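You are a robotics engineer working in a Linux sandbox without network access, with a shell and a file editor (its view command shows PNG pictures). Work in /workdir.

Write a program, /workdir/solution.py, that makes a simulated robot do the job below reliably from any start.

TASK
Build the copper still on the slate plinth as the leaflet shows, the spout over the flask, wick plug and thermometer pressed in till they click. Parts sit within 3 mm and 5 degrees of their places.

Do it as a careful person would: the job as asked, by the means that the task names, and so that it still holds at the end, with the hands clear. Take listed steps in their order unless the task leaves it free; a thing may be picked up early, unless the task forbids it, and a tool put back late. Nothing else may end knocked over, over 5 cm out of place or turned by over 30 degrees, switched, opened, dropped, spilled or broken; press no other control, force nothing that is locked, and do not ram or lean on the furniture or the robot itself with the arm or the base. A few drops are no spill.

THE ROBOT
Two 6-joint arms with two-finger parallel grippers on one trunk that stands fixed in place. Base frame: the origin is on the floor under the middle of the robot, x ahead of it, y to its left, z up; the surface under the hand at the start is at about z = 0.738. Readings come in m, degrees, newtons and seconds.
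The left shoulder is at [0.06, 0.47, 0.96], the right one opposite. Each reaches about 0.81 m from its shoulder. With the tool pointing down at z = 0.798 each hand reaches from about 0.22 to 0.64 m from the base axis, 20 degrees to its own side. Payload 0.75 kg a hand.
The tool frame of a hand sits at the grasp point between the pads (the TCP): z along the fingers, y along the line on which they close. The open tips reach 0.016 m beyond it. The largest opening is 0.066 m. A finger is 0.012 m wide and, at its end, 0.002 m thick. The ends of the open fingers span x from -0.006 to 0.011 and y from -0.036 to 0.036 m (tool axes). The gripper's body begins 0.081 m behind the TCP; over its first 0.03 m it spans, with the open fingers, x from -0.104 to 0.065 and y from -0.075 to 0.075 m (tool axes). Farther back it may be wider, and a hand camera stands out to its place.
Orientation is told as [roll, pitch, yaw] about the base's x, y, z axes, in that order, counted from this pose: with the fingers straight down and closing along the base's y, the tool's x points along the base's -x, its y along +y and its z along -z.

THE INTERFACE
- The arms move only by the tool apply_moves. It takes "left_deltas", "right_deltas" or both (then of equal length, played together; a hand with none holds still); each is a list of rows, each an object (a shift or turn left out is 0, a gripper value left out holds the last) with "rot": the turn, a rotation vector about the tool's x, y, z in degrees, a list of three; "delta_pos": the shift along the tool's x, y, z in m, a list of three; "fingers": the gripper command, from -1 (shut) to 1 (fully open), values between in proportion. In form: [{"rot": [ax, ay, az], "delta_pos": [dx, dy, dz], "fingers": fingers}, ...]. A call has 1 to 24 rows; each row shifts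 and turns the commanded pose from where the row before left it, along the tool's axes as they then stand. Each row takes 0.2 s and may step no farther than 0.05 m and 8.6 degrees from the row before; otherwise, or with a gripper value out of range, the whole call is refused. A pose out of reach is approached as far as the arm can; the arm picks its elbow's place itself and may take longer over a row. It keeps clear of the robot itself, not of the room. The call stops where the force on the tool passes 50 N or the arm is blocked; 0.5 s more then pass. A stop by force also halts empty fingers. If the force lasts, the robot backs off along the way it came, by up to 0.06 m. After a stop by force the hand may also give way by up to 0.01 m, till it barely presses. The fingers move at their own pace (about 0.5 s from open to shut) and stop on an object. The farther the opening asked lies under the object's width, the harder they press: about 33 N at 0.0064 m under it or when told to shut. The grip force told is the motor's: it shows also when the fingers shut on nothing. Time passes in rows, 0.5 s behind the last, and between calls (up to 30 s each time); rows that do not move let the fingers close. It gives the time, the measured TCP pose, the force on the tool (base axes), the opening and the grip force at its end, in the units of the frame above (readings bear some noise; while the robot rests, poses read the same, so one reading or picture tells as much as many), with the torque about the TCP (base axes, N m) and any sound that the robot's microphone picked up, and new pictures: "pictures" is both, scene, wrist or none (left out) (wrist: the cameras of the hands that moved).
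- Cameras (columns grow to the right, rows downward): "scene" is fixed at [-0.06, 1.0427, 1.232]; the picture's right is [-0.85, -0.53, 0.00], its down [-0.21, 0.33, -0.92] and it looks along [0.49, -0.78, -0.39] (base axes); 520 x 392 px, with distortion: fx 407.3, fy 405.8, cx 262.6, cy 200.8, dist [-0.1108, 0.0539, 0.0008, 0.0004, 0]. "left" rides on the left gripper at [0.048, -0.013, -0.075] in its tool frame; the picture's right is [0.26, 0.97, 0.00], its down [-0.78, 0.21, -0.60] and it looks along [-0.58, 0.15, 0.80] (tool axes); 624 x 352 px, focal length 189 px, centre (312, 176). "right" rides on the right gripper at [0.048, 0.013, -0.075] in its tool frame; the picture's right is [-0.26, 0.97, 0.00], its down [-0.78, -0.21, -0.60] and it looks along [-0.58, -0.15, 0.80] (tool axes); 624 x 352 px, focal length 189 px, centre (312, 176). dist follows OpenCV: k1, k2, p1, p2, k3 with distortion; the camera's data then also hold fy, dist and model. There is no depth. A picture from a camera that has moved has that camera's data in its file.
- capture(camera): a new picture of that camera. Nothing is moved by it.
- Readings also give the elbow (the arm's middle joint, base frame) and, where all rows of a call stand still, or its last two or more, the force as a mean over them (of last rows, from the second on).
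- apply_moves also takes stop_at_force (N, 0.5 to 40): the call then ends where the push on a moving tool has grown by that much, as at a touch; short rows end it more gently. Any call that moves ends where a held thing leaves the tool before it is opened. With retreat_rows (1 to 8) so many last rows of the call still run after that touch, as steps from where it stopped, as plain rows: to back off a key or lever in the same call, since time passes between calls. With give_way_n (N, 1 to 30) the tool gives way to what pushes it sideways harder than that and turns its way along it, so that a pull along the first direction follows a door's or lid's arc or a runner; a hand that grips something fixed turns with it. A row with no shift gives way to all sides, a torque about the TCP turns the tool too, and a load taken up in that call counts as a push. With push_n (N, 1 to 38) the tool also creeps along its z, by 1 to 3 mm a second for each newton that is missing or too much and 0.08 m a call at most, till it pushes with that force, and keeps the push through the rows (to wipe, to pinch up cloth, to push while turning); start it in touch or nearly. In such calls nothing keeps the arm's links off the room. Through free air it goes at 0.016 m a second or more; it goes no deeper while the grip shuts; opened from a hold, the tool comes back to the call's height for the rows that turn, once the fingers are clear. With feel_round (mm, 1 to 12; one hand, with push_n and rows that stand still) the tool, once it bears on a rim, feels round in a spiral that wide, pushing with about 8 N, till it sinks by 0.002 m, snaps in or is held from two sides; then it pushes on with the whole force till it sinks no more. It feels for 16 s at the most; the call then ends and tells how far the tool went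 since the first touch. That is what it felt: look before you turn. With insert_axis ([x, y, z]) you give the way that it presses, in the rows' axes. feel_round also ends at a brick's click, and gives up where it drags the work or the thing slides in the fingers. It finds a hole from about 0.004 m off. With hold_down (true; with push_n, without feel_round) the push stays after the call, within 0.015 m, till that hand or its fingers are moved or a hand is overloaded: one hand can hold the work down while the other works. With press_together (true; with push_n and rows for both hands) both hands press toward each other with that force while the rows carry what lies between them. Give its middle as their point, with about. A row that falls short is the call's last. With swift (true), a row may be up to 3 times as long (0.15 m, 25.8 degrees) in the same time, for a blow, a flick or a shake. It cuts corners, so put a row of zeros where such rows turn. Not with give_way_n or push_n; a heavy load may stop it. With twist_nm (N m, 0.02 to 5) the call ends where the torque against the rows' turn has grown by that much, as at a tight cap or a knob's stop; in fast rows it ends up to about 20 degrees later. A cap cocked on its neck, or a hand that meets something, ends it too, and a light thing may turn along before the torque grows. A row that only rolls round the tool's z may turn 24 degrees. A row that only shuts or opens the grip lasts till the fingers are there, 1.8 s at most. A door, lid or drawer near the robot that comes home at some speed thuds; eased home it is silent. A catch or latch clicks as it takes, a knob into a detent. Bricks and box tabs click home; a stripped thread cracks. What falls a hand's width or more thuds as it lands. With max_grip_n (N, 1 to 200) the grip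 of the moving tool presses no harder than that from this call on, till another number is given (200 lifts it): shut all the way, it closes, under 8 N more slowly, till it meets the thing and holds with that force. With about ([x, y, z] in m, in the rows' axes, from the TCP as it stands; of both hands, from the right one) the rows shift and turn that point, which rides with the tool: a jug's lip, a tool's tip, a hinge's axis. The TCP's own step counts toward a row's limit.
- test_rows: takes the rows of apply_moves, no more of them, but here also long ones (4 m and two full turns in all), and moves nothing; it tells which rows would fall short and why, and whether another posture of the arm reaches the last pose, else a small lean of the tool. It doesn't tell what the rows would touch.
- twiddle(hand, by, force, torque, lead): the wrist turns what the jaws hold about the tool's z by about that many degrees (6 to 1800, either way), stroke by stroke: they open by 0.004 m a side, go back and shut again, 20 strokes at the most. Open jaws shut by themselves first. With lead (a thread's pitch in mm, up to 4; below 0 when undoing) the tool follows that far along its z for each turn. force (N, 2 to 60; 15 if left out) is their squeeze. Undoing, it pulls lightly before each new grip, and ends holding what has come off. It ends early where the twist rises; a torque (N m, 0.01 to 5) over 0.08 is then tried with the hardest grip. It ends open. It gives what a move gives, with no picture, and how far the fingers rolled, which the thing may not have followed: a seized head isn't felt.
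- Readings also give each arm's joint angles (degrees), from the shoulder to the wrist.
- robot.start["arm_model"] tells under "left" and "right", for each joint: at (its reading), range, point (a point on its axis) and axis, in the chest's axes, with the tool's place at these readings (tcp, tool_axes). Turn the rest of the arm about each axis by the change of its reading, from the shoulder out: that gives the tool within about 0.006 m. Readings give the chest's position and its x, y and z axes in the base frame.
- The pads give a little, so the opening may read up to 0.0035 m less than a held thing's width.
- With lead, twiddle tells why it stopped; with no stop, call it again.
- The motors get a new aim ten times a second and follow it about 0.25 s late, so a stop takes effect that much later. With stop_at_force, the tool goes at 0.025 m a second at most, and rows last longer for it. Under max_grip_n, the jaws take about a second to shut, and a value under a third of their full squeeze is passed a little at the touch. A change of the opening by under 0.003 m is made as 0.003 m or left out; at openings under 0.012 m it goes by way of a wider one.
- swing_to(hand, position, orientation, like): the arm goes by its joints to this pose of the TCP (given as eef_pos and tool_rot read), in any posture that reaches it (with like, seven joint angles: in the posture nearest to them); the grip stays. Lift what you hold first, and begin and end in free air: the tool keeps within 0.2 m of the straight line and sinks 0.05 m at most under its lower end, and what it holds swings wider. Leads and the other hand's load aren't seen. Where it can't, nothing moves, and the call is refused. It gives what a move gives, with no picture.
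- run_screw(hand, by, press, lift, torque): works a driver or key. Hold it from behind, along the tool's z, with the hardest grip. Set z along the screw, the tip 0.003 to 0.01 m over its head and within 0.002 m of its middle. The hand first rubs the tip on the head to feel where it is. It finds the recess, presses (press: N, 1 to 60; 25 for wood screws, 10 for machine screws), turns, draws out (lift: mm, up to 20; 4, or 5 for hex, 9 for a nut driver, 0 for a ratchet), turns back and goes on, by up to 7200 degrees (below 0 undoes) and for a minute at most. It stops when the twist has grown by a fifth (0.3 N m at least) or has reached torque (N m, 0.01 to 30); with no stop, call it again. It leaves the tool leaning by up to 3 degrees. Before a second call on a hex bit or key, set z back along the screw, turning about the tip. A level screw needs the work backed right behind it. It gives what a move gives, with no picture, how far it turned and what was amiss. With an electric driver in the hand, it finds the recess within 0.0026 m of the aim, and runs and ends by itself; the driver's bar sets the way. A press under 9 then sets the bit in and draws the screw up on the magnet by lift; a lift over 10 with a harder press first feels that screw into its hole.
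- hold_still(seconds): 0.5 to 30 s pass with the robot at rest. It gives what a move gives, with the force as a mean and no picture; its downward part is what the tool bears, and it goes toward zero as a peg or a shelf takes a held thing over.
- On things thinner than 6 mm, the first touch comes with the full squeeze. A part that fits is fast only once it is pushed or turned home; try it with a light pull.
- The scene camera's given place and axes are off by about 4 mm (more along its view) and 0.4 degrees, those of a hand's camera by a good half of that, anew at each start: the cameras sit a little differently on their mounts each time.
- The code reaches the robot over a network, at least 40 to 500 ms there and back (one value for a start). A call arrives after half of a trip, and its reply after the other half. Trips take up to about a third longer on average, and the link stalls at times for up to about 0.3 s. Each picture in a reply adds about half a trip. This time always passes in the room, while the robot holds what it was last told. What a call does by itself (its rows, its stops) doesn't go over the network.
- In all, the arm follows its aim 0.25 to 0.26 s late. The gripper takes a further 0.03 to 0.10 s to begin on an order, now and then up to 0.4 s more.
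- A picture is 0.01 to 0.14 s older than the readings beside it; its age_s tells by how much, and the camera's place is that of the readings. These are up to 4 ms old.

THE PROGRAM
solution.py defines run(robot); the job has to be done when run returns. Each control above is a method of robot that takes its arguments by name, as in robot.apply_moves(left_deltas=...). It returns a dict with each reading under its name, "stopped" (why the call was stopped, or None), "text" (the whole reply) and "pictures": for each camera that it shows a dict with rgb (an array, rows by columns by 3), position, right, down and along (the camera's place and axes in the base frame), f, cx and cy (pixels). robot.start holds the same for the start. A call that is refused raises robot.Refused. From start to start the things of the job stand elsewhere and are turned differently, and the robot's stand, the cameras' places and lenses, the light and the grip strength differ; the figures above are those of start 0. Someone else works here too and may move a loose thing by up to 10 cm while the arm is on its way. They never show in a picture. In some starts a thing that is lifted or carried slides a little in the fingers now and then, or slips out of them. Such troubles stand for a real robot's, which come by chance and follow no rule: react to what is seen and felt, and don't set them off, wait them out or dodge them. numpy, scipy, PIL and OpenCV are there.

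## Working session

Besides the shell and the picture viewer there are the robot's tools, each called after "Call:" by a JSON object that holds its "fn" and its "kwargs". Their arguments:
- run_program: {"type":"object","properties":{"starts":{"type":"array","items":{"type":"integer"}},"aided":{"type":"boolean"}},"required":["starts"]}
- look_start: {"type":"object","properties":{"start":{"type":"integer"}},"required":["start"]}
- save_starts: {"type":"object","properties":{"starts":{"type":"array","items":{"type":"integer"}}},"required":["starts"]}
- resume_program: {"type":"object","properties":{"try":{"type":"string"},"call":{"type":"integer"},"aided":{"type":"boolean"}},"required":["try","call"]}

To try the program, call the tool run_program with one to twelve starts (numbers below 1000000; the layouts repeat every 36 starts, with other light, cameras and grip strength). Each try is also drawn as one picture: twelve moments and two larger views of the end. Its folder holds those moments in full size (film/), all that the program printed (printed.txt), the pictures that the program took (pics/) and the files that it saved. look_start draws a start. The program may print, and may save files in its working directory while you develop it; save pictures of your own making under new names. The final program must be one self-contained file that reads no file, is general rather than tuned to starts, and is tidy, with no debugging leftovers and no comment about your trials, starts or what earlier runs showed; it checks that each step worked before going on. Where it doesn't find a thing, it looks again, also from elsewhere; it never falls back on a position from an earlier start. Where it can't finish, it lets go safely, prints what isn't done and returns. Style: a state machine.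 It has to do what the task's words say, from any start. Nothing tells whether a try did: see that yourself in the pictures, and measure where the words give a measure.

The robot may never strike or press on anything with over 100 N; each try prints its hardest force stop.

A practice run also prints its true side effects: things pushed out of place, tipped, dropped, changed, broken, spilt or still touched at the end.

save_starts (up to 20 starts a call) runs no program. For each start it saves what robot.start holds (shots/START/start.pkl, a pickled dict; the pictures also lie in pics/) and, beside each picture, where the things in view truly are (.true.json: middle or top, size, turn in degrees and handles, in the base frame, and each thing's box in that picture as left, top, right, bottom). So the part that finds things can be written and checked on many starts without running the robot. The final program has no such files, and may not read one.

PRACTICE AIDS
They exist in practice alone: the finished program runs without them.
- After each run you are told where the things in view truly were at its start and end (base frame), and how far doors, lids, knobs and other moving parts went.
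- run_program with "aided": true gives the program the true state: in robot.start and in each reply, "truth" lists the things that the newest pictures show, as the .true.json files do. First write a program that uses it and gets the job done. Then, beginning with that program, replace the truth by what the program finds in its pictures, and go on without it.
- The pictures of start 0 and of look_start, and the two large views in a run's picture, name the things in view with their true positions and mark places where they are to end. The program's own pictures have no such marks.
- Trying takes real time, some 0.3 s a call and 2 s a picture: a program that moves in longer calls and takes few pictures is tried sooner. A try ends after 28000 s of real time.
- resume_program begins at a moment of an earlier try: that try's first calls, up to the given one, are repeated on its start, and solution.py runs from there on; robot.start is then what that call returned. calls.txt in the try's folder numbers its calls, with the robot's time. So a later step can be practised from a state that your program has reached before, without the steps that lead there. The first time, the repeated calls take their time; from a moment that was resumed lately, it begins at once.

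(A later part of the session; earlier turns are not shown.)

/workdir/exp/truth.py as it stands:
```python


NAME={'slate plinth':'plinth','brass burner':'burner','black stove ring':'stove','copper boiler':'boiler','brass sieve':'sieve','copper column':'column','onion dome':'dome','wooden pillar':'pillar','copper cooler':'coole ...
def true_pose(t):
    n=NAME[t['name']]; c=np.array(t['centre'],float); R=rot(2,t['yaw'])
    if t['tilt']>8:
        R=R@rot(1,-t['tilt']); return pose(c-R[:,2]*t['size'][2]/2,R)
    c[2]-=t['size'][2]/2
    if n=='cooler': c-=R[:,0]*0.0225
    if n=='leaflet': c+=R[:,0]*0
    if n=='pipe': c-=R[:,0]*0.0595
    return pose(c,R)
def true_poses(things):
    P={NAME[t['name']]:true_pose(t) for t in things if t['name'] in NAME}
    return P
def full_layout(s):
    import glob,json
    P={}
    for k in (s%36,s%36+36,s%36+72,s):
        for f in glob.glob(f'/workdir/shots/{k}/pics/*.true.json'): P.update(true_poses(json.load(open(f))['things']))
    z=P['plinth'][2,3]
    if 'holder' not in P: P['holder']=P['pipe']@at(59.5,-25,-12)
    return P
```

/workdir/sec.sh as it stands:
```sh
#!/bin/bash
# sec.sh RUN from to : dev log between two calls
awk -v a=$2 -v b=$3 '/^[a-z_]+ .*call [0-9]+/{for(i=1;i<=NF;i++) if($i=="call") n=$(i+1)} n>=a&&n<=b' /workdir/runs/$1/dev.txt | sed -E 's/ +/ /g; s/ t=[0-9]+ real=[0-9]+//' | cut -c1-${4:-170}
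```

```bash
cd /workdir && cat src/h_*.py
```

```text
# ---------------------------------------------------------------- keeping clear

PLATFORM = np.array([(-1.0, -1.0, 0.0), (0.175, 1.0, 0.84)])
SHOULDER_RADIUS = 0.095
FAR = 0.03
PUSHING_OPENING = 0.011
DRAG_RADIUS = 0.088     # the mean distance of the plinth's friction from its middle


class Space:
    """What one arm, with its fingers so far open, has to keep clear of."""

    def __init__(self, world, arm, opening, bodies, load=None, partner_at=()):
        self.arm, self.bodies, self.floor, self.ground = arm, bodies, world.floor, world.ground
        self.points = np.vstack(both_fingers(FINGER_POINTS, opening))
        if load:
            points = load.shape.points
            self.points = np.vstack([self.points, apply(inv(arm.T) @ load.T, points[::1 + len(points) // 90])])
        partner, self.partner = world.other(arm), np.zeros((0, 4))
        fingers = np.vstack(both_fingers(np.array([(3, 4, 4), (0, 10, -22), (0, 15, -55)]) * MM, partner.opening))
        for q in partner_at:
            self.partner = np.vstack([self.partner, np.column_stack(partner.body_balls(q)),
                                      np.c_[apply(forward(partner.shoulder, q), fingers), [0.016, 0.022, 0.03] * 2]])

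    def gaps(self, q):
        """For each row of joint angles the distance to each obstacle, up to FAR."""
        T = forward(self.arm.shoulder, q)
        middles, radii = self.arm.body_balls(q)
        points = np.concatenate([self.points @ np.swapaxes(T[:, :3, :3], 1, 2) + T[:, None, :3, 3], middles], 1)
        radii = np.r_[np.zeros(len(self.points)), radii + 4 * MM] * np.ones((len(q), 1))
        columns = [points[..., 2] - self.floor - radii, box_distance(points, *PLATFORM) - radii,
                   (np.linalg.norm(points - self.arm.shoulder, axis=2) - radii)[:, :-4] - SHOULDER_RADIUS]
        spots, radii = points.reshape(-1, 3), radii.ravel()
        if self.ground:
            columns.append(self.ground.distance(spots) - radii)
        if len(self.partner):
            columns.append((cdist(spots, self.partner[:, :3]) - self.partner[:, 3]).min(1) - radii - 0.012)
        spans = cdist(spots, np.reshape([body.middle for body in self.bodies], (-1, 3))) - radii[:, None]
        for body, span in zip(self.bodies, spans.T):
            gap = np.full(len(spots), FAR)
            k = np.flatnonzero(span < body.shape.radius + FAR)
            gap[k] = body.shape.distance(apply(inv(body.T), spots[k]), radii[k] + FAR) - radii[k]
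            columns.append(gap)
        return np.minimum(np.stack([c.reshape(len(q), -1).min(1) for c in columns], 1), FAR)

    def route(self, goal, care=1.0):
        """Joint angles to pass, in straight joint moves, from where the arm stands to the goal, if there is a way.

        The clearance that is kept goes with care."""
        arm, ends = self.arm, np.array([self.arm.angles, goal])
        poses, end_gaps = forward(arm.shoulder, ends), self.gaps(ends)
        nodes = list(ends)
        for q, T in zip(ends, poses):
            back = unit((arm.shoulder - T[:3, 3]) * [1, 1, 0])
            moves = [(4, 0), (8, 0), (13, 0), (19, 0), (26, 0), (5, 5), (10, 5), (17, 8), (25, 10), (3, 12), (12, 16)]
            nodes += list(arm.solve_near(np.array([shifted(T, (a * UP + b * back) / 100) for a, b in moves]), q))
            for wrist in (ends[0, 3:], ends[1, 3:], (0, 45, ends[0, 5]), (0, 45, ends[1, 5])):
                nodes += [np.r_[q[0], -25, 105, wrist], np.r_[q[0], -20, 70, wrist]]
        nodes = np.array([q for q in nodes if np.isfinite(q).all()])

        def clear(qs):
            T = forward(arm.shoulder, qs)
            away = cdist(T[:, :3, 3], poses[:, :3, 3]) + 0.001 * np.abs(qs[:, None, 3:] - ends[:, 3:]).max(2)
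            need = np.minimum((np.minimum(0.7 * end_gaps, end_gaps - MM) + 0.15 * care * away[..., None]).min(1), 0.022 * care)
            return (self.gaps(qs) >= need).all(1)

        nodes = nodes[np.r_[True, True, clear(nodes[2:])]]
        spans = np.abs(nodes[:, None] - nodes) * [1.0, 1.0, 0.7, 0.35, 0.35, 0.25]
        costs, tested = np.linalg.norm(spans, axis=2) + 8.0, set()
        costs += 60.0 * (nodes[:, None, 4] * nodes[:, 4] < 0) * (1 + 2 * (np.minimum(
            *np.meshgrid(*[forward(arm.shoulder, nodes)[:, 2, 3]] * 2)) < self.floor + 0.25))
        while True:
            lengths, before = dijkstra(costs, indices=1, return_predecessors=True)
            if not np.isfinite(lengths[0]):
                return None
            path = [0]
            while path[-1] != 1:
                path.append(before[path[-1]])
            for i, j in zip(path, path[1:]):
                if (i, j) not in tested:
                    tested.add((i, j))
                    if not clear(np.linspace(nodes[i], nodes[j], 4 + int(spans[i, j].sum() / 1.5))[1:-1]).all():
                        costs[i, j] = costs[j, i] = np.inf
                        break
            else:
                return nodes[path[1:]]


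def strain(arm, q):
    """The cost of joint angles near their limits, a stretched elbow or a straight wrist."""
    q = q - arm.bias
    room = np.minimum(q - Q_LOW, Q_HIGH - q) / [15, 12, 22, 25, 12, 20]
    room = np.concatenate([room, (np.abs(q[..., 4:5]) - 7) / 25], -1)
    return np.where((room > 0).all(-1), (2.5 * np.maximum(1 - room, 0) ** 2).sum(-1), np.inf)


# ---------------------------------------------------------------- choosing grips and ways

PITCHES = np.array([-100, -88, -76, -66, -56, -45, -30, -15, 0, 12, 24, 36, 46, 55, 63, 70, 77, 84, 92, 100, 115, 130])
TURNS = np.r_[0:360:15, 7, 22, 158, 173, 187, 202, 338, 353]


def grips(step):
    """Tool poses in the part's frame, by pitch about the line of the pads and turn about the part's axis."""
    R = rot(2, TURNS)[None] @ (rot(0, np.array([90, -90])) if step.endwise else rot(1, 180 - PITCHES))[:, None]
    G = np.zeros(R.shape[:2] + (4, 4))
    G[..., :3, :3], G[..., 3, 3] = R, 1.0
    G[..., :3, 3] = (step.band * UP - R @ pad_point(step) / MM) * MM
    return G


def pad_point(step):
    """Where the part's axis passes between the pads, in the tool frame."""
    return np.array([3.6 - 0.07 * step.reach, 0, 16 - step.reach]) * MM


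def open_for(step):
    return min(WIDEST, (step.width + step.play) * MM)


def levelled(step, T, arm):
    """The same pose of a round part, told with its y axis level and, if it stands, across the arm."""
    if step.keyed:
        return T
    level = np.cross(UP, T[:3, 2] if abs(T[2, 2]) < 0.97 else T[:3, 3] - arm.shoulder)
    return T @ pose(rotation=rot(2, heading(T[:3, :3].T @ level) - 90))


def rate(space, tools, rise):
    """Cost and joint angles (for both ways of the wrist) of tool poses that are reached from above."""
    arm = space.arm
    qs = [arm.solve(tools + np.outer([0, 0, s * rise, 0], [0, 0, 0, 1])) for s in (0, 0.35, 1)]
    lean = np.degrees(np.arccos(np.clip(-tools[..., 2, 2], -1, 1)))
    cost = strain(arm, qs[0]) + 0.5 * strain(arm, qs[2]) + (lean[..., None] / 55) ** 2
    cost[~(np.ptp(qs, axis=0).max(-1) < 40)] = np.inf
    for q, least in zip(qs, (1.0 * MM, 1.0 * MM, 6 * MM)):
        k = np.isfinite(cost)
        if k.any():
            gaps = space.gaps(q[k])
            crowding = (1.2 * np.maximum(1 - gaps / 0.016, 0) ** 3).sum(1)
            cost[k] += np.where(gaps.min(1) > least, crowding, np.inf)
    return cost, qs[0]


@dataclass
class Leg:
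    """One move of a part by one arm."""
    step: Step
    arm: Arm
    cost: float = np.inf
    grip: np.ndarray = None         # the tool's pose in the part's frame
    pick: np.ndarray = None         # joint angles at the pick
    place: np.ndarray = None        # and at the goal
    onto: Thing = None              # what the part is put on
    goal: np.ndarray = None         # its pose on that, unless it goes to its seat

    @property
    def final(self):
        return self.goal is None


def pick_rise(step):
    return (SHAPES[step.name].high[2] / MM - step.band + step.reach + 22) * MM


def seat_rise(step):
    return max((step.depth + step.over + 26) * MM, pick_rise(step))


def pair(step, arm, picks, places):
    """The best pick and place that share a grip."""
    (c0, q0), (c1, q1) = picks, places
    best = Leg(step, arm)
    for p in range(len(c0)):
        a, b = np.argwhere(np.isfinite(c0[p])), np.argwhere(np.isfinite(c1[p]))
        if len(a) and len(b):
            qa, qb = q0[p][tuple(a.T)], q1[p][tuple(b.T)]
            cost = c0[p][tuple(a.T)][:, None] + 1.3 * c1[p][tuple(b.T)] + 1.5 * (a[:, 1:] != b[:, 1]) + step.risk
            cost += cdist(qa[:, 3:], qb[:, 3:], "cityblock") / 250 + np.abs(qa[:, 3:] - REST[3:]).sum(1)[:, None] / 400
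            if step.keyed:
                cost[a[:, :1] != b[:, 0]] = np.inf
            i, j = np.unravel_index(np.argmin(cost), cost.shape)
            if cost[i, j] < best.cost:
                best = Leg(step, arm, cost[i, j], grips(step)[p, a[i, 0]], qa[i], qb[j])
    return best


def room(world, points, *without):
    """How far the table is free round each point, but for some things."""
    taken = np.vstack([apply(b.T, b.shape.points[::3]) for b in world.bodies(*without)])
    return np.minimum(cKDTree(taken[:, :2]).query(points[:, :2])[0], world.ground.room_at(points))


def free_spots(world, step, count=7):
    """Places on the table, within reach of both arms, where the part can be put down."""
    thing = world.things[step.name]
    spots = np.stack(np.meshgrid(np.arange(0.23, 0.62, 0.015), np.arange(-0.33, 0.34, 0.015), [world.floor]), -1).reshape(-1, 3)
    free = room(world, spots, thing) - thing.shape.high[1]
    reach = np.max([np.linalg.norm((spots - arm.shoulder)[:, :2], axis=1) for arm in world.arms], axis=0)
    merit = np.where(free > 0.018, np.minimum(free, max(0.05, thing.shape.radius)) - 0.3 * reach, -np.inf)
    chosen = []
    while len(chosen) < count and np.isfinite(merit.max()):
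        chosen.append(spots[np.argmax(merit)])
        merit[np.linalg.norm(spots - chosen[-1], axis=1) < 0.055] = -np.inf
    return chosen


def rests(world, step):
    """Poses in which the part stays put on its way, each with what it then rests on."""
    shape, holder, ways = SHAPES[step.name], world.things["holder"], [np.eye(4)]
    if step.name == "pipe":
        ways = resting_poses("pipe")[1:]
        for R in rot(2, np.arange(60, 301, 30)) if holder.known else ():
            T = holder.T @ PIPE_IN_HOLDER @ pose(rotation=R)
            if room(world, apply(T, shape.points[::5]), holder, world.things["pipe"]).min() > 0.018:
                yield T, holder
    if step.clicks:
        ways += [pose([0, 0, step.width * MM / 2], rot(2, a) @ rot(1, 90)) @ at(z=-step.band) for a in range(0, 360, 90)]
    if step.keyed:
        ways = [pose(rotation=rot(2, a)) @ way for way in ways for a in range(0, 360, 60)]
    for T in (shifted(way, spot) for spot in free_spots(world, step) for way in ways):
        if not step.keyed or room(world, apply(T, shape.points[::5]), world.things[step.name]).min() > 0.018:
            yield T, world.table


def seat_pose(world, step):
    """Where the part is to sit, on the parts as they stand."""
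    things = world.things
    T = pose((things[step.base].T @ step.seat)[:3, 3], things["plinth"].T[:3, :3])
    if step.name == "pipe":
        span = apply(things["coil"].T, [0, 0, 0.094]) - T[:3, 3]
        T[:3, :3] = rot(2, heading(span))
        T[:3, 3] += T[:3, 0] * (np.linalg.norm(span[:2]) - PIPE_SPAN * MM) / 2
    return T


def drawn_place(world, step):
    """Where the leaflet has the part, on the plinth as it stands."""
    below = next((other for other in STEPS if other.name == step.base), None)
    return (drawn_place(world, below) if below else world.things["plinth"].T) @ step.seat


def options(world, step, T, rise, others):
    """For each arm the costs and joint angles of all grips on the part at that pose, among the other bodies."""
    bodies = others + [world.things[step.name].body.at(T)]
    return [rate(Space(world, arm, open_for(step), bodies), levelled(step, T, arm) @ grips(step), rise) for arm in world.arms]


def foreseen(world, step, done):
    """The bodies round the step's part as they will stand when some other steps are done."""
    places = {other.name: drawn_place(world, other) for other in done if not world.things[other.name].built}
    return [body.at(places.get(body.name, body.T)) for body in world.bodies(world.things[step.name])]


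def plan(world, step, aside=False):
    """The next leg of a part's way to its seat: straight there, or aside to a spot where it is gripped anew."""
    thing, kinds = world.things[step.name], step.kinds()
    now, then = world.bodies(thing), foreseen(world, step, STEPS[:ORDER[step.name]])
    seat = drawn_place(world, step) if aside else seat_pose(world, step)

    def rated(T, rise, others):
        return [options(world, kind, T, rise(kind), others) for kind in kinds]

    def best(picks, places):
        return min((pair(kind, arm, a, b) for kind, *both in zip(kinds, picks, places)
                    for arm, a, b in zip(world.arms, *both)), key=lambda each: each.cost)

    picks, seats = rated(thing.T, pick_rise, now), rated(seat, seat_rise, then)
    legs = [] if aside else [replace(best(picks, seats), onto=world.things[step.base])]
    if aside or legs[0].cost > 6:
        for rest, onto in rests(world, step):
            there = rated(rest, pick_rise, now)
            leg, onward = best(picks, there), best(rated(rest, pick_rise, then) if aside else there, seats)
            legs.append(replace(leg, cost=0.55 * leg.cost + onward.cost + 1.5, onto=onto, goal=inv(onto.T) @ rest))
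    leg = min(legs, key=lambda each: each.cost, default=None)
    if leg is None or not np.isfinite(leg.cost):
        raise Trouble(f"no grip takes the {step.name} to its place")
    leg.grip = inv(thing.T) @ levelled(step, thing.T, leg.arm) @ leg.grip
    return leg


def in_the_way(world, step):
    """Later steps whose parts have to go aside now: they hem in this step's part, or the growing still will hem them in."""
    def pick_cost(each, others):
        return min(20.0, *(cost.min() for kind in each.kinds()[1:]
                           for cost, _ in options(world, kind, world.things[kind.name].T, pick_rise(kind), others)))

    part = world.things[step.name]
    cost = pick_cost(step, world.bodies(part))
    for later in STEPS[ORDER[step.name] + 1:]:
        thing = world.things[later.name]
        if thing.known and not thing.built:
            if cost > 9 and pick_cost(step, world.bodies(part, thing)) < cost - 6:
                yield later
            elif (pick_cost(later, foreseen(world, later, STEPS[:ORDER[later.name]])) > 9 and
                  pick_cost(later, foreseen(world, later, [step])) > pick_cost(later, world.bodies(thing)) + 1):
                yield later


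def flat(points):
    """The x and y of points as complex numbers."""
    return points[..., 0] + 1j * points[..., 1]


def towed(places, rings, shifts):
    """The plinth's places (middle and direction, both flat) after each ring was pulled by each shift; it trails behind."""
    middle, way, rings = places[..., 0, None, None], places[..., 1, None, None], rings[:, None]
    pin = middle + rings * way + shifts
    for _ in range(6):
        way = way * np.exp(1j * (shifts / way).imag * rings / (DRAG_RADIUS ** 2 + rings ** 2) / 6)
    return np.stack([pin - rings * way, way], -1)


def plan_tow(world, home):
    """The first of one or two legs that bring the plinth's rings into better reach, if that is worth it.

    The plinth stays near its home pose."""
    plinth, rings = world.things["plinth"], np.array([tow.seat[0, 3] for tow in TOWS])
    now, home, outline = flat(plinth.T.T[[3, 0]]), flat(home.T[[3, 0]]), flat(plinth.shape.solids[0].creases[::5])

    def hardship(places, leeway=1.0):
        reach = np.min([abs(places[..., :1] + places[..., 1:] * rings - flat(arm.shoulder)) for arm in world.arms], axis=0)
        reach[..., 0] += 0.03 * ramp(reach[..., 0] - reach[..., 1], 0.08, 0.12)     # the hand has to come round the pillar
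        strayed = np.maximum(abs(places[..., 0] - home[0]) / 0.044, abs(np.angle(places[..., 1] / home[1], True)) / 26)
        return np.where(strayed > leeway, np.inf, np.sum((np.maximum(reach - [0.62, 0.63, 0.64], 0) / 0.02) ** 2, -1))

    def room_round(places):
        points = places[..., :1] + places[..., 1:] * outline
        return room(world, np.c_[points.real.ravel(), points.imag.ravel(), np.zeros(points.size)], plinth).reshape(points.shape)

    def fits(places):
        return (room_round(places) > np.minimum(room_round(now) - 0.002, 0.012)).all(-1)

    picks = [[rate(Space(world, arm, open_for(tow), world.bodies()), plinth.T @ tow.seat @ grips(tow), pick_rise(tow))
              for arm in world.arms] for tow in TOWS]
    handy = np.array([[cost.min() < 5.5 for cost, _ in both] for both in picks])
    firsts = towed(now, rings, 0.08 * flat(disc(33)))
    which, shift = np.nonzero(handy.any(1)[:, None] & np.isfinite(hardship(firsts)) & fits(firsts) & fits((firsts + now) / 2))
    firsts, shifts = firsts[which, shift], 0.08 * flat(disc(11))
    seconds = towed(firsts, rings[handy.any(1)], shifts)
    costs = hardship(seconds) + 4 * (shifts != 0) + 0.02 * hardship(firsts)[:, None, None]
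    worth = costs < hardship(now, 1.08) - (3 if plinth.moved else 10)
    worth[worth] = fits(seconds[worth])
    costs = costs.min((1, 2), where=worth, initial=np.inf)
    for k in np.argsort(costs)[:min(np.isfinite(costs).sum(), 30)]:
        tow, (middle, way) = TOWS[which[k]], firsts[k]
        goal = pose([middle.real, middle.imag, world.floor], rot(2, np.angle(way, True)))
        for arm, pick in compress(zip(world.arms, picks[which[k]]), handy[which[k]]):
            space = Space(world, arm, open_for(tow), world.bodies(plinth))
            leg = pair(tow, arm, pick, rate(space, goal @ tow.seat @ grips(tow), pick_rise(tow)))
            if np.isfinite(leg.cost) and np.abs(leg.place - leg.pick).max() < 60:
                return replace(leg, grip=tow.seat @ leg.grip, onto=world.table, goal=inv(world.table.T) @ goal)
    return None


def plan_carry(world, step, arm, goal, rise):
    """The turn about its axis with which the held part is best put at the goal, and the joint angles there."""
    thing = arm.load
    hold, across = inv(thing.local), (inv(goal) @ levelled(step, goal, arm))[:3, 1]
    spins = [0.0] if step.keyed else np.arange(0, 360, 7.5) + heading(across) - heading(hold[:3, 1])
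    spins = np.array([pose(rotation=rot(2, a)) for a in spins])
    space = Space(world, arm, open_for(step), world.bodies(thing))
    cost, q = rate(space, goal @ spins @ hold, rise)
    cost = cost + np.abs(q - arm.angles)[..., 3:].sum(-1) / 300 + 1.2 * (q[..., 4] * arm.angles[4] < 0)
    i, j = np.unravel_index(np.argmin(np.nan_to_num(cost, nan=np.inf)), cost.shape)
    if not np.isfinite(cost[i, j]):
        raise Trouble(f"the {step.name} can't be set down as it is held")
    return spins[i], q[i, j]


def plan_push(world, step):
    """The arm and the joint angles with which the finger tips best press on a plug's head."""
    tools = seat_pose(world, step) @ grips(replace(step, band=step.head + step.depth, reach=0))
    rated = [(arm, *rate(Space(world, arm, PUSHING_OPENING, world.bodies(world.things[step.name])), tools, 0.03))
             for arm in world.arms]
    arm, cost, q = min(rated, key=lambda each: each[1].min())
    if not np.isfinite(cost.min()):
        raise Trouble(f"no hand can press on the {step.name}")
    return arm, q.reshape(-1, 6)[cost.argmin()]


def viewpoints(space, point, slant, others):
    """Joint angles and places from which an arm's camera sees a point, best first.

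    It should look down by about slant, and another way than from the other places."""
    arm = space.arm
    d, high, around, roll = (a.ravel() for a in np.meshgrid(
        [0.15, 0.18, 0.22, 0.27, 0.33, 0.4, 0.48], [10, 22, 35, 50, 65, 78], np.arange(0, 360, 18), [0, -35, 35, 90, -90, 140, 220]))
    R = rot(2, around) @ rot(1, 90 + high) @ rot(2, 90 + roll)
    cameras = np.tile(np.eye(4), (len(d), 1, 1))
    cameras[:, :3, :3], cameras[:, :3, 3] = R @ rot(0, -20), point - d[:, None] * R[:, :, 2]
    q = arm.solve(cameras @ inv(arm.camera.local))
    cost = d / 0.07 + ((high - slant) / 30) ** 2
    for eye in others:
        alike = R[:, :, 2] @ unit(point - eye)
        cost += 1.2 * (R[:, :2, 2] @ unit((point - eye)[:2])) ** 2 + 3.0 * ramp(alike, 0.8, 1.0)
    cost = cost[:, None] + strain(arm, q) + np.abs(q[..., 3:] - REST[3:]).sum(-1) / 150 + 2.0 * (q[..., 4] < 0)
    order = np.argsort(np.nan_to_num(cost, nan=np.inf).ravel())[:np.isfinite(cost).sum()]
    for start in range(0, min(len(order), 800), 80):
        batch = order[start:start + 80]
        for k in batch[space.gaps(q.reshape(-1, 6)[batch]).min(1) > 0.024]:
            yield q.reshape(-1, 6)[k], cameras[k // 2, :3, 3]
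```

```bash
cd /workdir && cat src/f_*.py; cat src/c_*.py
```

```text
# ---------------------------------------------------------------- the arms

SHOULDER = {"left": np.array([0.06, 0.47, 0.96]), "right": np.array([0.06, -0.47, 0.96])}
UPPER_ARM, FOREARM, HAND = np.array([0.06, 0.0, 0.3]), 0.3, 0.1998
Q_LOW = np.array([-125.0, -70.0, 20.0, -167.0, -97.0, -167.0])
Q_HIGH = np.array([125.0, 68.5, 168.0, 167.0, 118.0, 167.0])
SHOULDER_END, ELBOW_END = 69.9, 15.5
REST = np.array([0.0, -45.0, 125.0, 0.0, 70.0, 0.0])
STIFFNESS = np.array([4.0, 6.0, 5.0, 1.3, 1.5, 1.0])        # N m per degree
JERK = np.array([0.08, 0.15, 0.18, 0.18, 0.18, 0.1])        # degrees by which a short joint move lands off
SHARED_LEAD = np.array([0.5, 0.0, 0.4, 0.8, 0.6, 0.6])      # how far a joint's leads for both ways change together
WIDEST = 0.066
STATES = 2 * 15 + 6 * (len(SHAPES) + 3)

# One finger in the tool frame, with y counted outward from its pad.
FINGER_TIP = np.array([(-1, 0, 16), (8.2, 0, 16), (-1, 3, 16), (8.2, 3.5, 16)]) * MM
FINGER_HEEL = np.array([(-25.4, 6.5, -53), (18.9, 5, -34.5), (-25.4, 25, -53), (18.9, 23.7, -34.5)]) * MM
FINGER_ROOT = np.array([(x, y, z) for y in (6, 26) for x, z in
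                        ((19, -34), (25.8, -44), (25.5, -53), (18.3, -75), (-18.3, -75), (-24, -53))]) * MM
FINGER_POINTS = np.vstack([FINGER_TIP + s * (FINGER_HEEL - FINGER_TIP) for s in (0, .08, .18, .3, .45, .7, 1)]
                          + [FINGER_ROOT])
# Balls (x, y, z, radius) that fill the right hand's body; the left hand is its mirror image.
HAND_BALLS = np.array([(-80, 0, -115, 33), (-45, 0, -105, 22), (54, 14, -84, 14), (35, 14, -85, 8),
                       *[(0, y, -97, 30) for y in (-44, -15, 15, 44)],
                       (0, 0, -135, 36), (0, 0, -170, 34), (0, 0, -200, 36)]) * MM


def both_fingers(points, opening):
    return [(points + [0, opening / 2, 0]) * [1, side, 1] for side in (1, -1)]


def links(q):
    """Elbow, wrist and tool pose as seen from the shoulder, and the joints' axes (q in degrees, any leading shape)."""
    waist = rot(2, q[..., 0])
    fore = waist @ rot(1, q[..., 1] + q[..., 2])
    rolled = fore @ rot(2, q[..., 3])
    R = rolled @ rot(1, q[..., 4]) @ rot(2, q[..., 5])
    elbow = waist @ rot(1, q[..., 1]) @ UPPER_ARM
    wrist = elbow + FOREARM * fore[..., 2]
    T = np.zeros(q.shape[:-1] + (4, 4))
    T[..., :3, :3], T[..., :3, 3], T[..., 3, 3] = R, wrist + HAND * R[..., 2], 1.0
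    axes = np.stack([waist[..., 2], waist[..., 1], waist[..., 1], fore[..., 2], rolled[..., 1], R[..., 2]], -2)
    return elbow, wrist, T, axes


def forward(shoulder, q):
    T = links(q)[2]
    T[..., :3, 3] += shoulder
    return T


def joint_jacobian(shoulder, q, point):
    """Shift of a point on the tool and turn of the tool, per degree of each joint."""
    elbow, wrist, _, axes = links(q)
    levers = point - shoulder - np.array([0 * elbow] * 2 + [elbow] + [wrist] * 3)
    return np.vstack([np.cross(axes, levers).T, axes.T]) * math.radians(1)


def inverse(shoulder, T):
    """Joint angles for tool poses, for both ways of the wrist (axis -2); nan where out of reach."""
    R = T[..., :3, :3]
    w = T[..., :3, 3] - HAND * R[..., 2] - shoulder
    d, upper = np.linalg.norm(w, axis=-1), np.linalg.norm(UPPER_ARM)
    waist = np.degrees(np.arctan2(w[..., 1], w[..., 0]))
    lean = np.arctan2(np.hypot(w[..., 0], w[..., 1]), w[..., 2])
    with np.errstate(invalid="ignore"):
        lift = lean - np.arccos((upper ** 2 + d * d - FOREARM ** 2) / (2 * upper * d))
        fore = np.degrees(lean + np.arccos((FOREARM ** 2 + d * d - upper ** 2) / (2 * FOREARM * d)))
    lift = np.degrees(lift - math.atan2(UPPER_ARM[0], UPPER_ARM[2]))
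    M = np.swapaxes(rot(2, waist) @ rot(1, fore), -1, -2) @ R
    first = np.degrees(np.arctan2(M[..., 1, 2], M[..., 0, 2]))
    bend = np.degrees(np.arccos(np.clip(M[..., 2, 2], -1, 1)))
    last = np.degrees(np.arctan2(M[..., 2, 1], -M[..., 2, 0]))
    return np.stack([np.stack([waist, lift, fore - lift, wrap(first + flip), side * bend, wrap(last + flip)], -1)
                     for side, flip in ((1, 0), (-1, 180))], -2)


class Trouble(Exception):
    """A step did not work."""


class Arm:
    """One arm. Its joints truly stand some degrees off their readings; they are soft and stick,
    so the command has to lead them. Angles and poses given to it are true ones."""

    def __init__(self, robot, hand, index):
        self.robot, self.hand, self.index = robot, hand, slice(index, index + 15)
        self.errors = np.zeros(15)      # joint offsets, their part that goes with the posture, the shoulder's shift
        self.lead = np.array([[0.2, 0.0, 0.6, 0.4, 0.4, 0.4], [-0.2, -1.5, -0.6, -0.4, -0.4, -0.4]])
        self.way, self.snapped = np.zeros(6), False
        self.balls = HAND_BALLS * [1, -1 if hand == "left" else 1, 1, 1]
        self.read(robot.start)
        self.aim = self.came_from = self.settled_at = self.q
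        self.camera = self.hue = self.load = None

    # What the arm's readings and estimated errors give.

    def read(self, reply):
        """Takes in the readings; the joint angles are sharpened by the finer reading of the TCP."""
        hand, side = self.hand, -1 if self.hand == "left" else 1
        self.opening = reply[hand + "_grip_width"]
        self.snapped |= any(sound in str(reply.get("heard")) for sound in ("snap", "click"))
        self.wrench = np.r_[reply[hand + "_ft_force"], reply[hand + "_moment"]]
        q = np.array(reply[hand + "_joint angles"])[[0, 1, 3, 4, 5, 6]] * [side, 1, 1, side, 1, side]
        R = Rotation.from_euler("xyz", reply[hand + "_tool_rot"], degrees=True).as_matrix() * [-1, 1, -1]
        T = forward(SHOULDER[hand], q)
        weight = np.repeat([1 / (0.05 * MM), 1 / math.radians(0.05)], 3)
        J = joint_jacobian(SHOULDER[hand], q, T[:3, 3]) * weight[:, None]
        miss = np.r_[reply[hand + "_eef_pos"] - T[:3, 3], rotvec(R @ T[:3, :3].T)] * weight
        self.q = q + np.linalg.solve(J.T @ J + np.eye(6) / 0.05 ** 2, J.T @ miss)
        self.correct(0.0)

    def correct(self, change):
        self.errors += change
        self.bias = self.errors[:6] + self.errors[6:12]
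        self.shoulder = SHOULDER[self.hand] + self.errors[12:]
        self.angles = self.q + self.bias
        self.T = forward(self.shoulder, self.angles)

    def jacobian(self, pivot):
        J, joints = np.zeros((6, STATES)), joint_jacobian(self.shoulder, self.angles, pivot)
        J[:, self.index] = np.hstack([joints, joints, np.eye(6, 3)])
        return J

    def solve(self, T):
        """Joint angles for tool poses, for both ways of the wrist; nan where they are out of range."""
        q = inverse(self.shoulder, T)
        return np.where(((q - self.bias > Q_LOW) & (q - self.bias < Q_HIGH)).all(-1, keepdims=True), q, np.nan)

    def solve_near(self, T, near):
        """Joint angles for tool poses with the wrist bent the way it is in near."""
        return self.solve(T)[..., int(near[4] < 0), :]

    def body_balls(self, q):
        """Middles and radii of the balls that fill the hand and the arm."""
        elbow, wrist, T, _ = links(q)
        hand = self.balls[:, :3] @ np.swapaxes(T[..., :3, :3], -1, -2) + T[..., None, :3, 3]
        s = np.linspace(0, 0.86, 7)[:, None]
        arm = [elbow[..., None, :] + s * (wrist - elbow)[..., None, :], (0.4 + 0.6 * s[::2]) * elbow[..., None, :]]
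        return np.concatenate([hand] + arm, -2) + self.shoulder, np.r_[self.balls[:, 3], np.full(11, 0.04)]

    def fingers(self):
        """The convex pieces of both fingers, in the base frame."""
        return [apply(self.T, finger) for piece in (np.vstack([FINGER_TIP, FINGER_HEEL]), FINGER_ROOT)
                for finger in both_fingers(piece, self.opening)]

    # Moving.

    def send(self, rows, **options):
        reply = self.robot.apply_moves(**{self.hand + "_deltas": rows}, **options)
        self.read(reply)
        return reply

    def command(self, aims, pace=1.0):
        """Sends the commanded joint angles through the aims. The shoulder lifts the stretched arm slowly, or it would stall."""
        rows, q0 = [], self.aim
        for q1 in np.clip(aims, [-174, -100, ELBOW_END, -174, -104, -174], [174, SHOULDER_END, 177, 174, 125, 174]):
            _, wrists, rough, _ = links(np.linspace(q0, q1, 12))
            length = np.linalg.norm(np.diff(rough[:, :3, 3], axis=0), axis=1).max()
            angle = max(np.linalg.norm(rotvec(a[:3, :3].T @ b[:3, :3])) for a, b in zip(rough, rough[1:]))
            moving = max(length / 0.045, math.degrees(angle) / 8, np.abs(q1 - q0).max() / 11 / 9, 1e-4) / pace
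            lifting = (q0 - q1)[1] / 11 / (0.7 + 8 * ramp(np.linalg.norm(wrists[:-1, :2], axis=1), 0.53, 0.38))
            along = np.r_[0, np.cumsum(np.maximum(moving, lifting))]
            qs = q0 + np.outer(np.interp(np.linspace(0, along[-1], math.ceil(along[-1]) + 1), along, np.arange(12) / 11), q1 - q0)
            poses = links(qs)[2]
            for q, a, b in zip(qs[1:], poses, poses[1:]):
                step = inv(a) @ b
                rows.append((q, {"delta_pos": step[:3, 3].tolist(), "rot": np.degrees(rotvec(step)).tolist()}))
            q0 = q1
        for i in range(0, len(rows), 24):
            batch = rows[i:i + 24]
            reply = self.send([row for _, row in batch])
            self.aim = batch[-1][0]
            if reply["stopped"] or "out of reach" in reply["text"]:
                self.aim = self.q
                with suppress(Trouble):
                    self.swing(self.angles)
                raise Trouble(f"the {self.hand} arm fell short ({reply['stopped'] or 'out of reach'})")

    def swing(self, angles):
        """Goes to the angles by the robot's own joint move, which also passes a straight wrist."""
        q, side = angles - self.bias, -1 if self.hand == "left" else 1
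        T = forward(SHOULDER[self.hand], q)
        turned = Rotation.from_matrix(T[:3, :3] * [-1, 1, -1]).as_euler("xyz", degrees=True)
        like = np.insert(q * [side, 1, 1, side, 1, side], 2, 0.0)
        try:
            self.read(self.robot.swing_to(hand=self.hand, position=T[:3, 3].tolist(), orientation=turned.tolist(),
                                          like=like.tolist()))
        except self.robot.Refused as refusal:
            raise Trouble(f"the {self.hand} arm could not swing ({refusal})")
        self.aim, self.way = q, np.zeros(6)

    def follow(self, path, pace=1.0, learn=True):
        """Moves the joints through the path of angles. Each command leads its joint by what that needs;
        the command of a joint that is to stay rests midway between its two leads."""
        aims, way = [], None
        q = self.came_from = self.q
        for target in np.array(path) - self.bias:
            before, way = way, np.sign(target - q) * (np.abs(target - q) > 0.4 * JERK)
            lead = np.where(way == 0, self.lead.mean(0), np.where(way > 0, *self.lead))
            if before is None or (way != before).any():
                aims.append(q + lead)
            q = np.where(way == 0, q, target)
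            aims.append(q + lead)
        self.command(aims, pace)
        self.way = way
        if learn:
            self.learn()

    def learn(self):
        """Notes by how much the joints trail their command after a move through free air."""
        for j, (lead, moved) in enumerate(zip(np.clip(self.aim - self.q, -3.5, 3.5), self.q - self.came_from)):
            way = self.way[j] or np.sign(moved) * (abs(moved) > JERK[j])
            k = int(way < 0)
            change = lead - self.lead[k, j]
            if way and abs(moved) > 0.06:
                self.lead[k, j] += change * (0.8 if abs(moved) > 3 else 0.5)
                self.lead[1 - k, j] += change * SHARED_LEAD[j] * (0.8 if abs(moved) > 3 else 0.2)
            elif change * way > 0:
                self.lead[k, j] += 0.7 * change
        self.lead = -np.sort(-self.lead, axis=0)

    def travel(self, route):
        for q in route:
            bends = self.q[4], q[4] - self.bias[4]
            if min(bends) > 4 or max(bends) < -4:
                self.follow([q])
                if self.angles[1] > q[1] + 2.5:
                    self.follow([q], pace=0.1)
            else:
                for piece in np.linspace(self.angles, q, 2 + int(np.abs(q - self.angles).max() / 60))[1:]:
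                    self.swing(piece)
            if np.abs(self.angles - q)[:3].max() > 4.5:
                raise Trouble(f"the {self.hand} arm does not follow")

    def reach(self, goal, near):
        """The joint angles, not far from near, that come closest to a pose within their ranges and with a bent wrist."""
        low, high = Q_LOW - [0, 0, 3.5, 4, 4, 4], Q_HIGH + [0, 0.5, 4, 4, 4, 4]
        (low if near[4] > self.bias[4] else high)[4] = math.copysign(5.0, near[4] - self.bias[4])

        def misfit(q):
            T = forward(self.shoulder, q + self.bias)
            return np.r_[(T - goal)[:3, 3] / MM, np.degrees(rotvec(T @ inv(goal))) * [1, 1, 0.4], (q + self.bias - near) / 80]

        found = least_squares(misfit, np.clip(near - self.bias, low, high), bounds=(low, high), ftol=1e-4)
        if np.abs(found.fun).max() > 6:
            raise Trouble(f"the {self.hand} arm does not reach")
        return found.x + self.bias

    def line(self, goal, pace=0.5, learn=True):
        """Takes the tool straight to a pose nearby."""
        start, path = self.T, [self.angles]
        length = np.linalg.norm(self.miss(goal, start[:3, 3]) * [1, 1, 1, 0.1, 0.1, 0.1])
        for share in np.linspace(0, 1, 2 + int(length / 0.012))[1:]:
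            path.append(self.reach(blend(start, goal, share), path[-1]))
        self.follow(path[1:], pace, learn)

    def miss(self, goal, point):
        """The step that would take the tool to the goal, told at a point that rides with the tool."""
        carried = goal @ inv(self.T)
        return np.r_[apply(carried, point) - point, rotvec(carried)]

    def settle(self, goal, point, across, upright=1.5, lean=0.8, slope=(0, 0), tries=12, learn=True):
        """Corrects the pose by the fewest joints that do it, till a point (in the tool frame) is in its place.

        The tolerances are in mm and degrees; across counts from a line of that slope through the place."""
        weight = np.diag(1 / np.array([across * MM] * 2 + [upright * MM] + [math.radians(lean)] * 3))
        weight[:2, 2] = -weight[0, 0] * np.array(slope)
        for attempt in range(tries):
            miss = weight @ self.miss(goal, apply(self.T, point))
            if max(math.hypot(*miss[:2]), abs(miss[2]), np.linalg.norm(miss[3:])) < 1 + attempt / tries:
                break
            J = weight @ joint_jacobian(self.shoulder, self.angles, apply(self.T, point))
            choices = []
            for mask in range(1, 64):
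                A = J * [mask >> j & 1 for j in range(6)]
                dq = np.linalg.solve(A.T @ A + np.eye(6) * 0.05, A.T @ miss)
                if (np.abs(dq) > 0.4 * JERK).any():
                    choices.append((np.sum((miss - A @ dq) ** 2) + 0.6 * np.sum((A * JERK) ** 2) + 0.05 * dq @ dq, mask, dq))
            if choices:
                self.follow([self.angles + min(choices)[2]], learn=learn)

    def slope(self, point):
        """How far aside a point (in the tool frame) goes for each unit that the shoulder alone lifts it."""
        way = joint_jacobian(self.shoulder, self.angles, apply(self.T, point))[:3, 1]
        return way[:2] / way[2]

    def bearing(self):
        """The upward force on the tool, as the shoulder's motor tells it."""
        way = joint_jacobian(self.shoulder, self.angles, self.T[:3, 3])[:, 1]
        return way @ self.wrench / way[2]

    def sink(self, point, drop):
        """Lowers a point (in the tool frame) by the shoulder alone. True if it bears on something before that."""
        low, aim, forces = apply(self.T, point)[2] - drop, self.q + self.lead.mean(0), []
        over = 0.0
        while apply(self.T, point)[2] > low:
            if over > 1.0 or over > 0.45 and forces[-1] > min(forces) + 2.0:
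                return True
            aim[1] = self.q[1] + self.lead[0, 1] + max(over, -0.1) + 0.26
            self.command([aim.copy()], pace=0.2)
            over = aim[1] - self.q[1] - self.lead[0, 1]
            forces.append(self.bearing())
        return False

    def push(self, force, point, anchor):
        """Presses down harder by so many newtons at a point, and steers the tool back over the anchor pose."""
        J = joint_jacobian(self.shoulder, self.angles, point)
        miss = self.miss(anchor, point) * [1, 1, 0, 1, 1, 1]
        weighted = J * np.repeat([1, 0.15], 3)[:, None]
        back = np.linalg.solve(weighted.T @ weighted + 2e-7 * np.eye(6), weighted.T @ (miss * np.repeat([1, 0.15], 3)))
        self.command([self.aim - force * J[2] / math.radians(1) / STIFFNESS + 0.7 * back], pace=0.4)

    def relax(self):
        """Takes the push off."""
        self.command([self.q + self.lead.mean(0)], pace=0.3)

    def grip(self, opening):
        self.send([{"fingers": float(np.clip(2 * opening / WIDEST - 1, -1, 1))}])


# ---------------------------------------------------------------- the kit (sizes in mm)

BROWN, BRASS, BLACK, GREY, WHITE, TABLE = range(6)
SLAB, BURNER_RING, PILLAR_RING, FLASK_RING, PIPE_SPAN = 20.0, -85.0, 35.0, 108.0, 120.0


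def at(x=0.0, y=0.0, z=0.0, rotation=None):
    return pose(np.array([x, y, z]) * MM, rotation)


def hoop(stuff, inner, outer, low, high, frame=None, **edges):
    return Lathe(stuff, [(inner, low), (outer, low), (outer, high), (inner, high), (inner, low)], frame, **edges)


SHAPES = {
    "plinth": Shape(Block(GREY, (-150, -59.7, 0.2), (150, 59.7, SLAB)),
                    *[hoop(BRASS, r, r + 3.1, SLAB + 0.3, 25.5, at(x))
                      for x, r in ((BURNER_RING, 22.7), (PILLAR_RING, 25.0), (FLASK_RING, 22.2))]),
    "holder": Shape(Block(BROWN, (-100, -50, 0), (100, 50, 6)),
                    *[hoop(BROWN, r - 5, r, 6, top, at(x, y))
                      for x, y, r, top in ((-60, 25, 10, 66), (60, 25, 10, 19.5), (-45, -28, 11, 17.3), (35, -28, 8.8, 21.7))]),
    "burner": Shape(Lathe(BRASS, [(0, 0), (21, 0), (21, 18.3), (18.2, 22.8), (9.6, 24), (9.6, 28), (6.9, 28), (5.9, 26.6),
                                  (5.9, 16), (0, 16)])),
    "flask": Shape(Lathe(GREY, [(0, 0), *curve((20.6, 0), (21.3, 7), (20.8, 15), (16.1, 29), (11.7, 43), (10.9, 52),
                                               (12.3, 62)), (0, 62)])),
    "pillar": Shape(Lathe(BROWN, [(0, 0), (24.1, 0), (24.1, 9), (13.9, 19.6), (13.9, 62.8), (26, 70.1), (26, 82),
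                                  (20.8, 82), (20.8, 74.2), (0, 74.2)])),
    "wick": Shape(Lathe(BRASS, [(0, 0), (3.8, 0), (5.4, 1.2), (5.4, 8.3), (9.55, 8.3), (9.55, 17.4), (8, 18.6), (0, 18.6)]),
                  Lathe(WHITE, [(0, 18.6), (3.1, 18.6), (3.1, 26), (0, 26)]), spacing=1.5),
    "stove": Shape(hoop(BLACK, 27.1, 30.1, 0, 11.6), hoop(BLACK, 27.2, 30, 44, 58),
                   hoop(BLACK, 27.7, 29.4, 11.6, 44, rims=False, limbs=False)),
    "boiler": Shape(Lathe(BROWN, [(0, 0), (25.5, 0), (25.5, 7.9),
                                  *curve((33.4, 7.9), (40.5, 19), (42, 32), (36, 50), (26.1, 60.1), pieces=3),
                                  (26.1, 80), (24.3, 80), (24.3, 59.6), (19.2, 59.6), (19.2, 10), (0, 10)])),
    "sieve": Shape(Lathe(BRASS, [(0, 0), (22.5, 0), (22.5, 2), (2.6, 2), (2.6, 22.4), (6.1, 22.4), (6.1, 33.2), (4.7, 34.8),
                                 (0, 34.8)]), spacing=2),
    "column": Shape(Lathe(BROWN, [(20.4, 0), (22.6, 0), (22.6, 9.8), (26, 9.8), (26, 50), (24, 50), (24, 11), (20.4, 11),
                                   (20.4, 0)])),
    "dome": Shape(Lathe(BROWN, [(0, 0), (22.8, 0), (22.8, 9.9),
                                 *curve((26.5, 9.9), (30, 23.5), (25.3, 36), (15.1, 45), (9, 50.1), pieces=3),
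                                 (9, 64), (5.7, 64), (5.7, 50), (0, 50)])),
    "cooler": Shape(Lathe(BROWN, [(0, 0), (19.3, 0), (19.3, 8.2), (29.6, 8.2), (29.6, 79), (30.6, 81), (30.6, 83),
                                   (28.3, 83), (28.3, 10.5), (0, 10.5)]),
                    rod(BRASS, 2.2, (29.6, 0, 21), (71.7, 0, 18.2)), rod(BRASS, 2.2, (71.7, 0, 18.2), (73.4, 0, 6.5))),
    "coil": Shape(hoop(BROWN, 21.8, 26, 0, 57),
                  Lathe(BRASS, [(0, 74), (8.9, 74), (8.9, 94), (5.7, 94), (5.7, 80), (0, 80)])),
    "pipe": Shape(Lathe(BRASS, [(0, 42), (4, 42), (4, 54), (8.9, 54), (8.9, 82), (4.2, 82), (4.2, 68), (0, 68)]),
                  rod(BRASS, 6.4, (8, 0, 61.8), (16.4, 0, 61.8)), rod(BROWN, 5.8, (16.4, 0, 61.8), (49.3, 0, 66.1)),
                  rod(BROWN, 5.8, (49.3, 0, 66.1), (110.5, 0, 49.4)), rod(BROWN, 5.8, (110.5, 0, 49.4), (117.6, 0, 19)),
                  Lathe(BRASS, [(0, 0), (4, 0), (4, 10.6), (7, 10.6), (7, 19), (0, 19)], at(PIPE_SPAN))),
    "thermometer": Shape(Lathe(GREY, [(0, 0), (2.9, 0), (2.9, 15), (16, 15), (16, 25), (15.1, 26.7), (0, 26.7)]),
                         Lathe(WHITE, [(0, 26), (14, 26), (14, 26.8), (0, 26.8)], rims=False, limbs=False), spacing=2),
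}
KEYED = ("plinth", "holder", "cooler", "pipe")       # the things that are not round
PIPE_IN_HOLDER = at(-60, 25, 12)


@dataclass
class Step:
    """One step of the leaflet: where a part goes and how it is held."""
    name: str
    base: str               # the part that it sits on
    seat: np.ndarray        # its pose on that part
    depth: float            # how far it goes down into its seat
    over: float             # how far it goes down past other parts before that
    width: float            # its width where it is gripped
    band: float             # the height at which it is gripped
    reach: float            # how far the finger tips go past that place
    brim: float             # the highest place at which it can be gripped
    keyed: bool = False     # its turn about the upright matters
    head: float = 0.0       # of a plug that clicks in: the height at which it is pressed
    play: float = 16.0      # by how much the open fingers are wider than it
    risk: float = 0.0       # what the planner charges for this grip
    endwise: bool = False   # the fingers close along its axis

    @property
    def clicks(self):
        return self.head > 0

    def sparing(self):
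        """The same step with a grip that needs less room."""
        return replace(self, band=self.brim, reach=3, play=8, risk=4.0)

    def kinds(self):
        """The step with each of its grips; a lying plug can also be fetched by its ends."""
        length = SHAPES[self.name].high[2] / MM
        by_ends = replace(self, width=length, band=length / 2, reach=5, play=12, risk=5.0, endwise=True)
        return [self, self.sparing()] + [by_ends] * self.clicks


STEPS = [
    Step("burner", "plinth", at(BURNER_RING, 0, SLAB), 7, 0, 42, 15, 4, 15.5),
    Step("flask", "plinth", at(FLASK_RING, 0, SLAB), 7, 0, 23, 54, 9, 57),
    Step("pillar", "plinth", at(PILLAR_RING, 0, SLAB), 7, 0, 52, 76, 12, 78),
    Step("wick", "burner", at(z=20), 8, 0, 19, 15.3, 4, 14.8, head=18.6, play=11),
    Step("stove", "plinth", at(BURNER_RING, 0, SLAB), 7, 39, 60, 51, 12, 54),
    Step("boiler", "stove", at(z=50), 8, 0, 52, 71, 8, 76),
    Step("sieve", "boiler", at(z=60), 20, 0, 12, 29, 8, 31),
    Step("column", "boiler", at(z=70), 10, 15, 52, 38, 14, 46),
    Step("dome", "column", at(z=40), 10, 0, 18, 58, 6, 60),
    Step("cooler", "pillar", at(z=74.2), 8, 0, 60, 66, 14, 75, keyed=True),
    Step("coil", "cooler", at(z=10.5), 72.5, 0, 18, 86, 8, 90),
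    Step("pipe", "dome", at(z=10), 12, 0, 18, 76, 6, 78, keyed=True),
    Step("thermometer", "pipe", at(z=69.5), 12.5, 0, 32, 20.5, 9, 21.5, head=26.7),
]
ORDER = {step.name: number for number, step in enumerate(STEPS)}
# The plinth can be towed by any of its rings; here the seat is that ring's place.
TOWS = [Step("plinth", "table", at(x), 0, 0, width, 27, 2.5, 27, keyed=True)
        for x, width in ((BURNER_RING, 51), (PILLAR_RING, 56.6), (FLASK_RING, 50.6))]
```

```bash
cd /workdir && ls runs | tail -30; cat build.py; wc -l exp/*.py | tail -30; ./sec.sh 025_start72 700 760 200 | head -40
```

```text
019_start23
019_start33
019_start8
020_start45
020_start48
020_start49
021_start38
021_start46
021_start48
021_start57
021_start64
022_start46
023_start38
023_start53
023_start57
023_start64
023_start67
024_start37
024_start38
024_start40
024_start41
024_start57
025_start72
025_start73
025_start75
025_start78
025_start79
026_start79
027_start79
028_start79
import sys,glob
src=''.join(open(f).read() for f in sorted(glob.glob('/workdir/src/[a-z]_*.py')))
if sys.argv[1]!='final':
    src+=open('/workdir/exp/truth.py').read()+open('/workdir/exp/devrun.py').read().replace('#DEVOPTS','\n'.join(sys.argv[2:]))
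open('/workdir/solution.py','w').write(src)
   52 exp/arm2.py
   48 exp/base.py
  162 exp/devrun.py
    8 exp/e1.py
   17 exp/e2.py
   25 exp/e3.py
   39 exp/e4.py
   22 exp/e5.py
   30 exp/fine.py
   29 exp/kin.py
   13 exp/logbot.py
   16 exp/surveyrec.py
   23 exp/truth.py
  484 total
align cooler call 700
 travel r 2 -> [ 81. 52. 64. -75. 73. 1.] off [-0.2 -0.3 0.7 -0.4 -0.3 0.5]
 look 704 r 0.1s pill(0.51,249,2) cool(0.6,180,7) | err vs pill [-0.8 -0.5 1.8] tilt 0.1/[0]
 settle 2x [-1.1 0.5 -2.8] [ 0.6 0.3 -0.1]
 look 708 l 0.2s cool(0.46,362,1) pill(0.62,30,0) | err vs pill [-0.4 -1.7 0.9] tilt 0.7/[1]
 look 709 r 0.2s pill(0.5,225,2) cool(0.55,161,4) | err vs pill [-0.4 -1.4 1.1] tilt 0.4/[1]
insert cooler call 709
 look 712 l 0.2s cool(0.47,364,2) pill(0.56,28,0) | err vs pill [-1.3 -1.3 1.2] tilt 0.2/[0]
 look 713 r 0.2s pill(0.51,230,3) cool(0.53,170,3) | err vs pill [-1.3 -1.1 1.5] tilt 0.1/[0]
 settle 4x [ 0.4 0.2 -1. ] [-0.2 -0.5 -0. ]
 sink 720 False 0.1,-0.7,13.0(F-3.0) 0.0,-1.1,10.7(o0.22 F0.0) -1.0,0.3,6.3(o-0.00 F-2.5) -0.9,0.1,4.9(o0.12 F-0.2)
lower cooler call 720
 look 721 l 0.2s cool(0.47,363,2) pill(0.59,19,1) | err vs pill [-1.7 -0.6 1.6] tilt 1.1/[1]
 look 722 r 0.2s pill(0.58,168,0) cool(0.56,138,1) | err vs pill [-1.7 -0.4 1.6] tilt 1.2/[1]
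 settle 9x [-0.5 1.1 0.6] [-0.4 -0.8 -0. ]
 sink 731 False 0.2,-0.6,0.7(F1.8)
release cooler call 731
check cooler call 734
 look 735 l 0.1s cool(0.6,384,2) | err vs pill [-0.6 -1.1 0.7] tilt 0.1/[0]
 look 736 r 0.2s cool(0.5,238,3) pill(0.6,129,0) | err vs pill [-0.6 -0.9 0.7] tilt 0.1/[0]
 true seat cool [0] [-0.3 0.7 -0.7] pl [-0.1 0.4 -0.2] est [1. 0.5 0.4]
choose cooler call 736
approach coil call 736 right onto=cooler risk=0 cost=2.8 q=[ 22. 34. 101. 44. 71. 45.]
 travel l 1 -> [ 1. -47. 126. -1. 69. 1.] off [ 0.7 -2.4 0.6 -1.3 -0.5 0.6]
 travel r 2 -> [ 22. 29. 100. 43. 76. 49.] off [-0.1 0.4 -0.4 -0. 0.5 -0.5]
 look 742 r 0.2s coil(0.55,255,3) coil(0.55,252,1) | err vs plin [-0.9 -2.3 -0.3] tilt 0.3/[0]
grasp coil call 742
 look 744 r 0.1s coil(0.55,260,2) | err vs plin [-0.9 -2.3 -0.3] tilt 0.3/[0]
 settle 0x [0.6 0.5 0.1] [ 0.1 -0. 0.3]
 settle 2x [-0.9 0.4 0.2] [ 0.3 -0.3 -0. ]
lift coil call 748
 look 750 r 0.1s coil(0.46,148,6) | err vs plin [-0.9 -2.2 -0. ] tilt 1.0/[0]
carry coil call 750
 travel r 2 -> [ 47. 44. 38. 28. 62. 137.] off [ 0.1 -0.6 0.9 -0.1 -0.2 0.4]
 look 753 r 0.1s coil(0.4,144,3) cool(0.49,41,0) | err vs cool [-0.3 -0.9 -0.5] tilt 0.2/[1]
align coil call 753
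 travel l 1 -> [-42. 6. 105. -14. 34. 37.] off [-0.8 -0.6 0.7 1.3 0.5 -1.4]
 look 756 l 0.2s cool(0.51,217,1) coil(0.47,192,2) | err vs cool [ 0.1 -0.7 -0.3] tilt 0.1/[1]
 settle 2x [-0.5 1.2 2. ] [0.4 0.1 0.3]
 look 760 r 0.2s coil(0.4,143,2) cool(0.41,39,1) | err vs cool [-0.5 -1. 0.1] tilt 0.5/[1]
```

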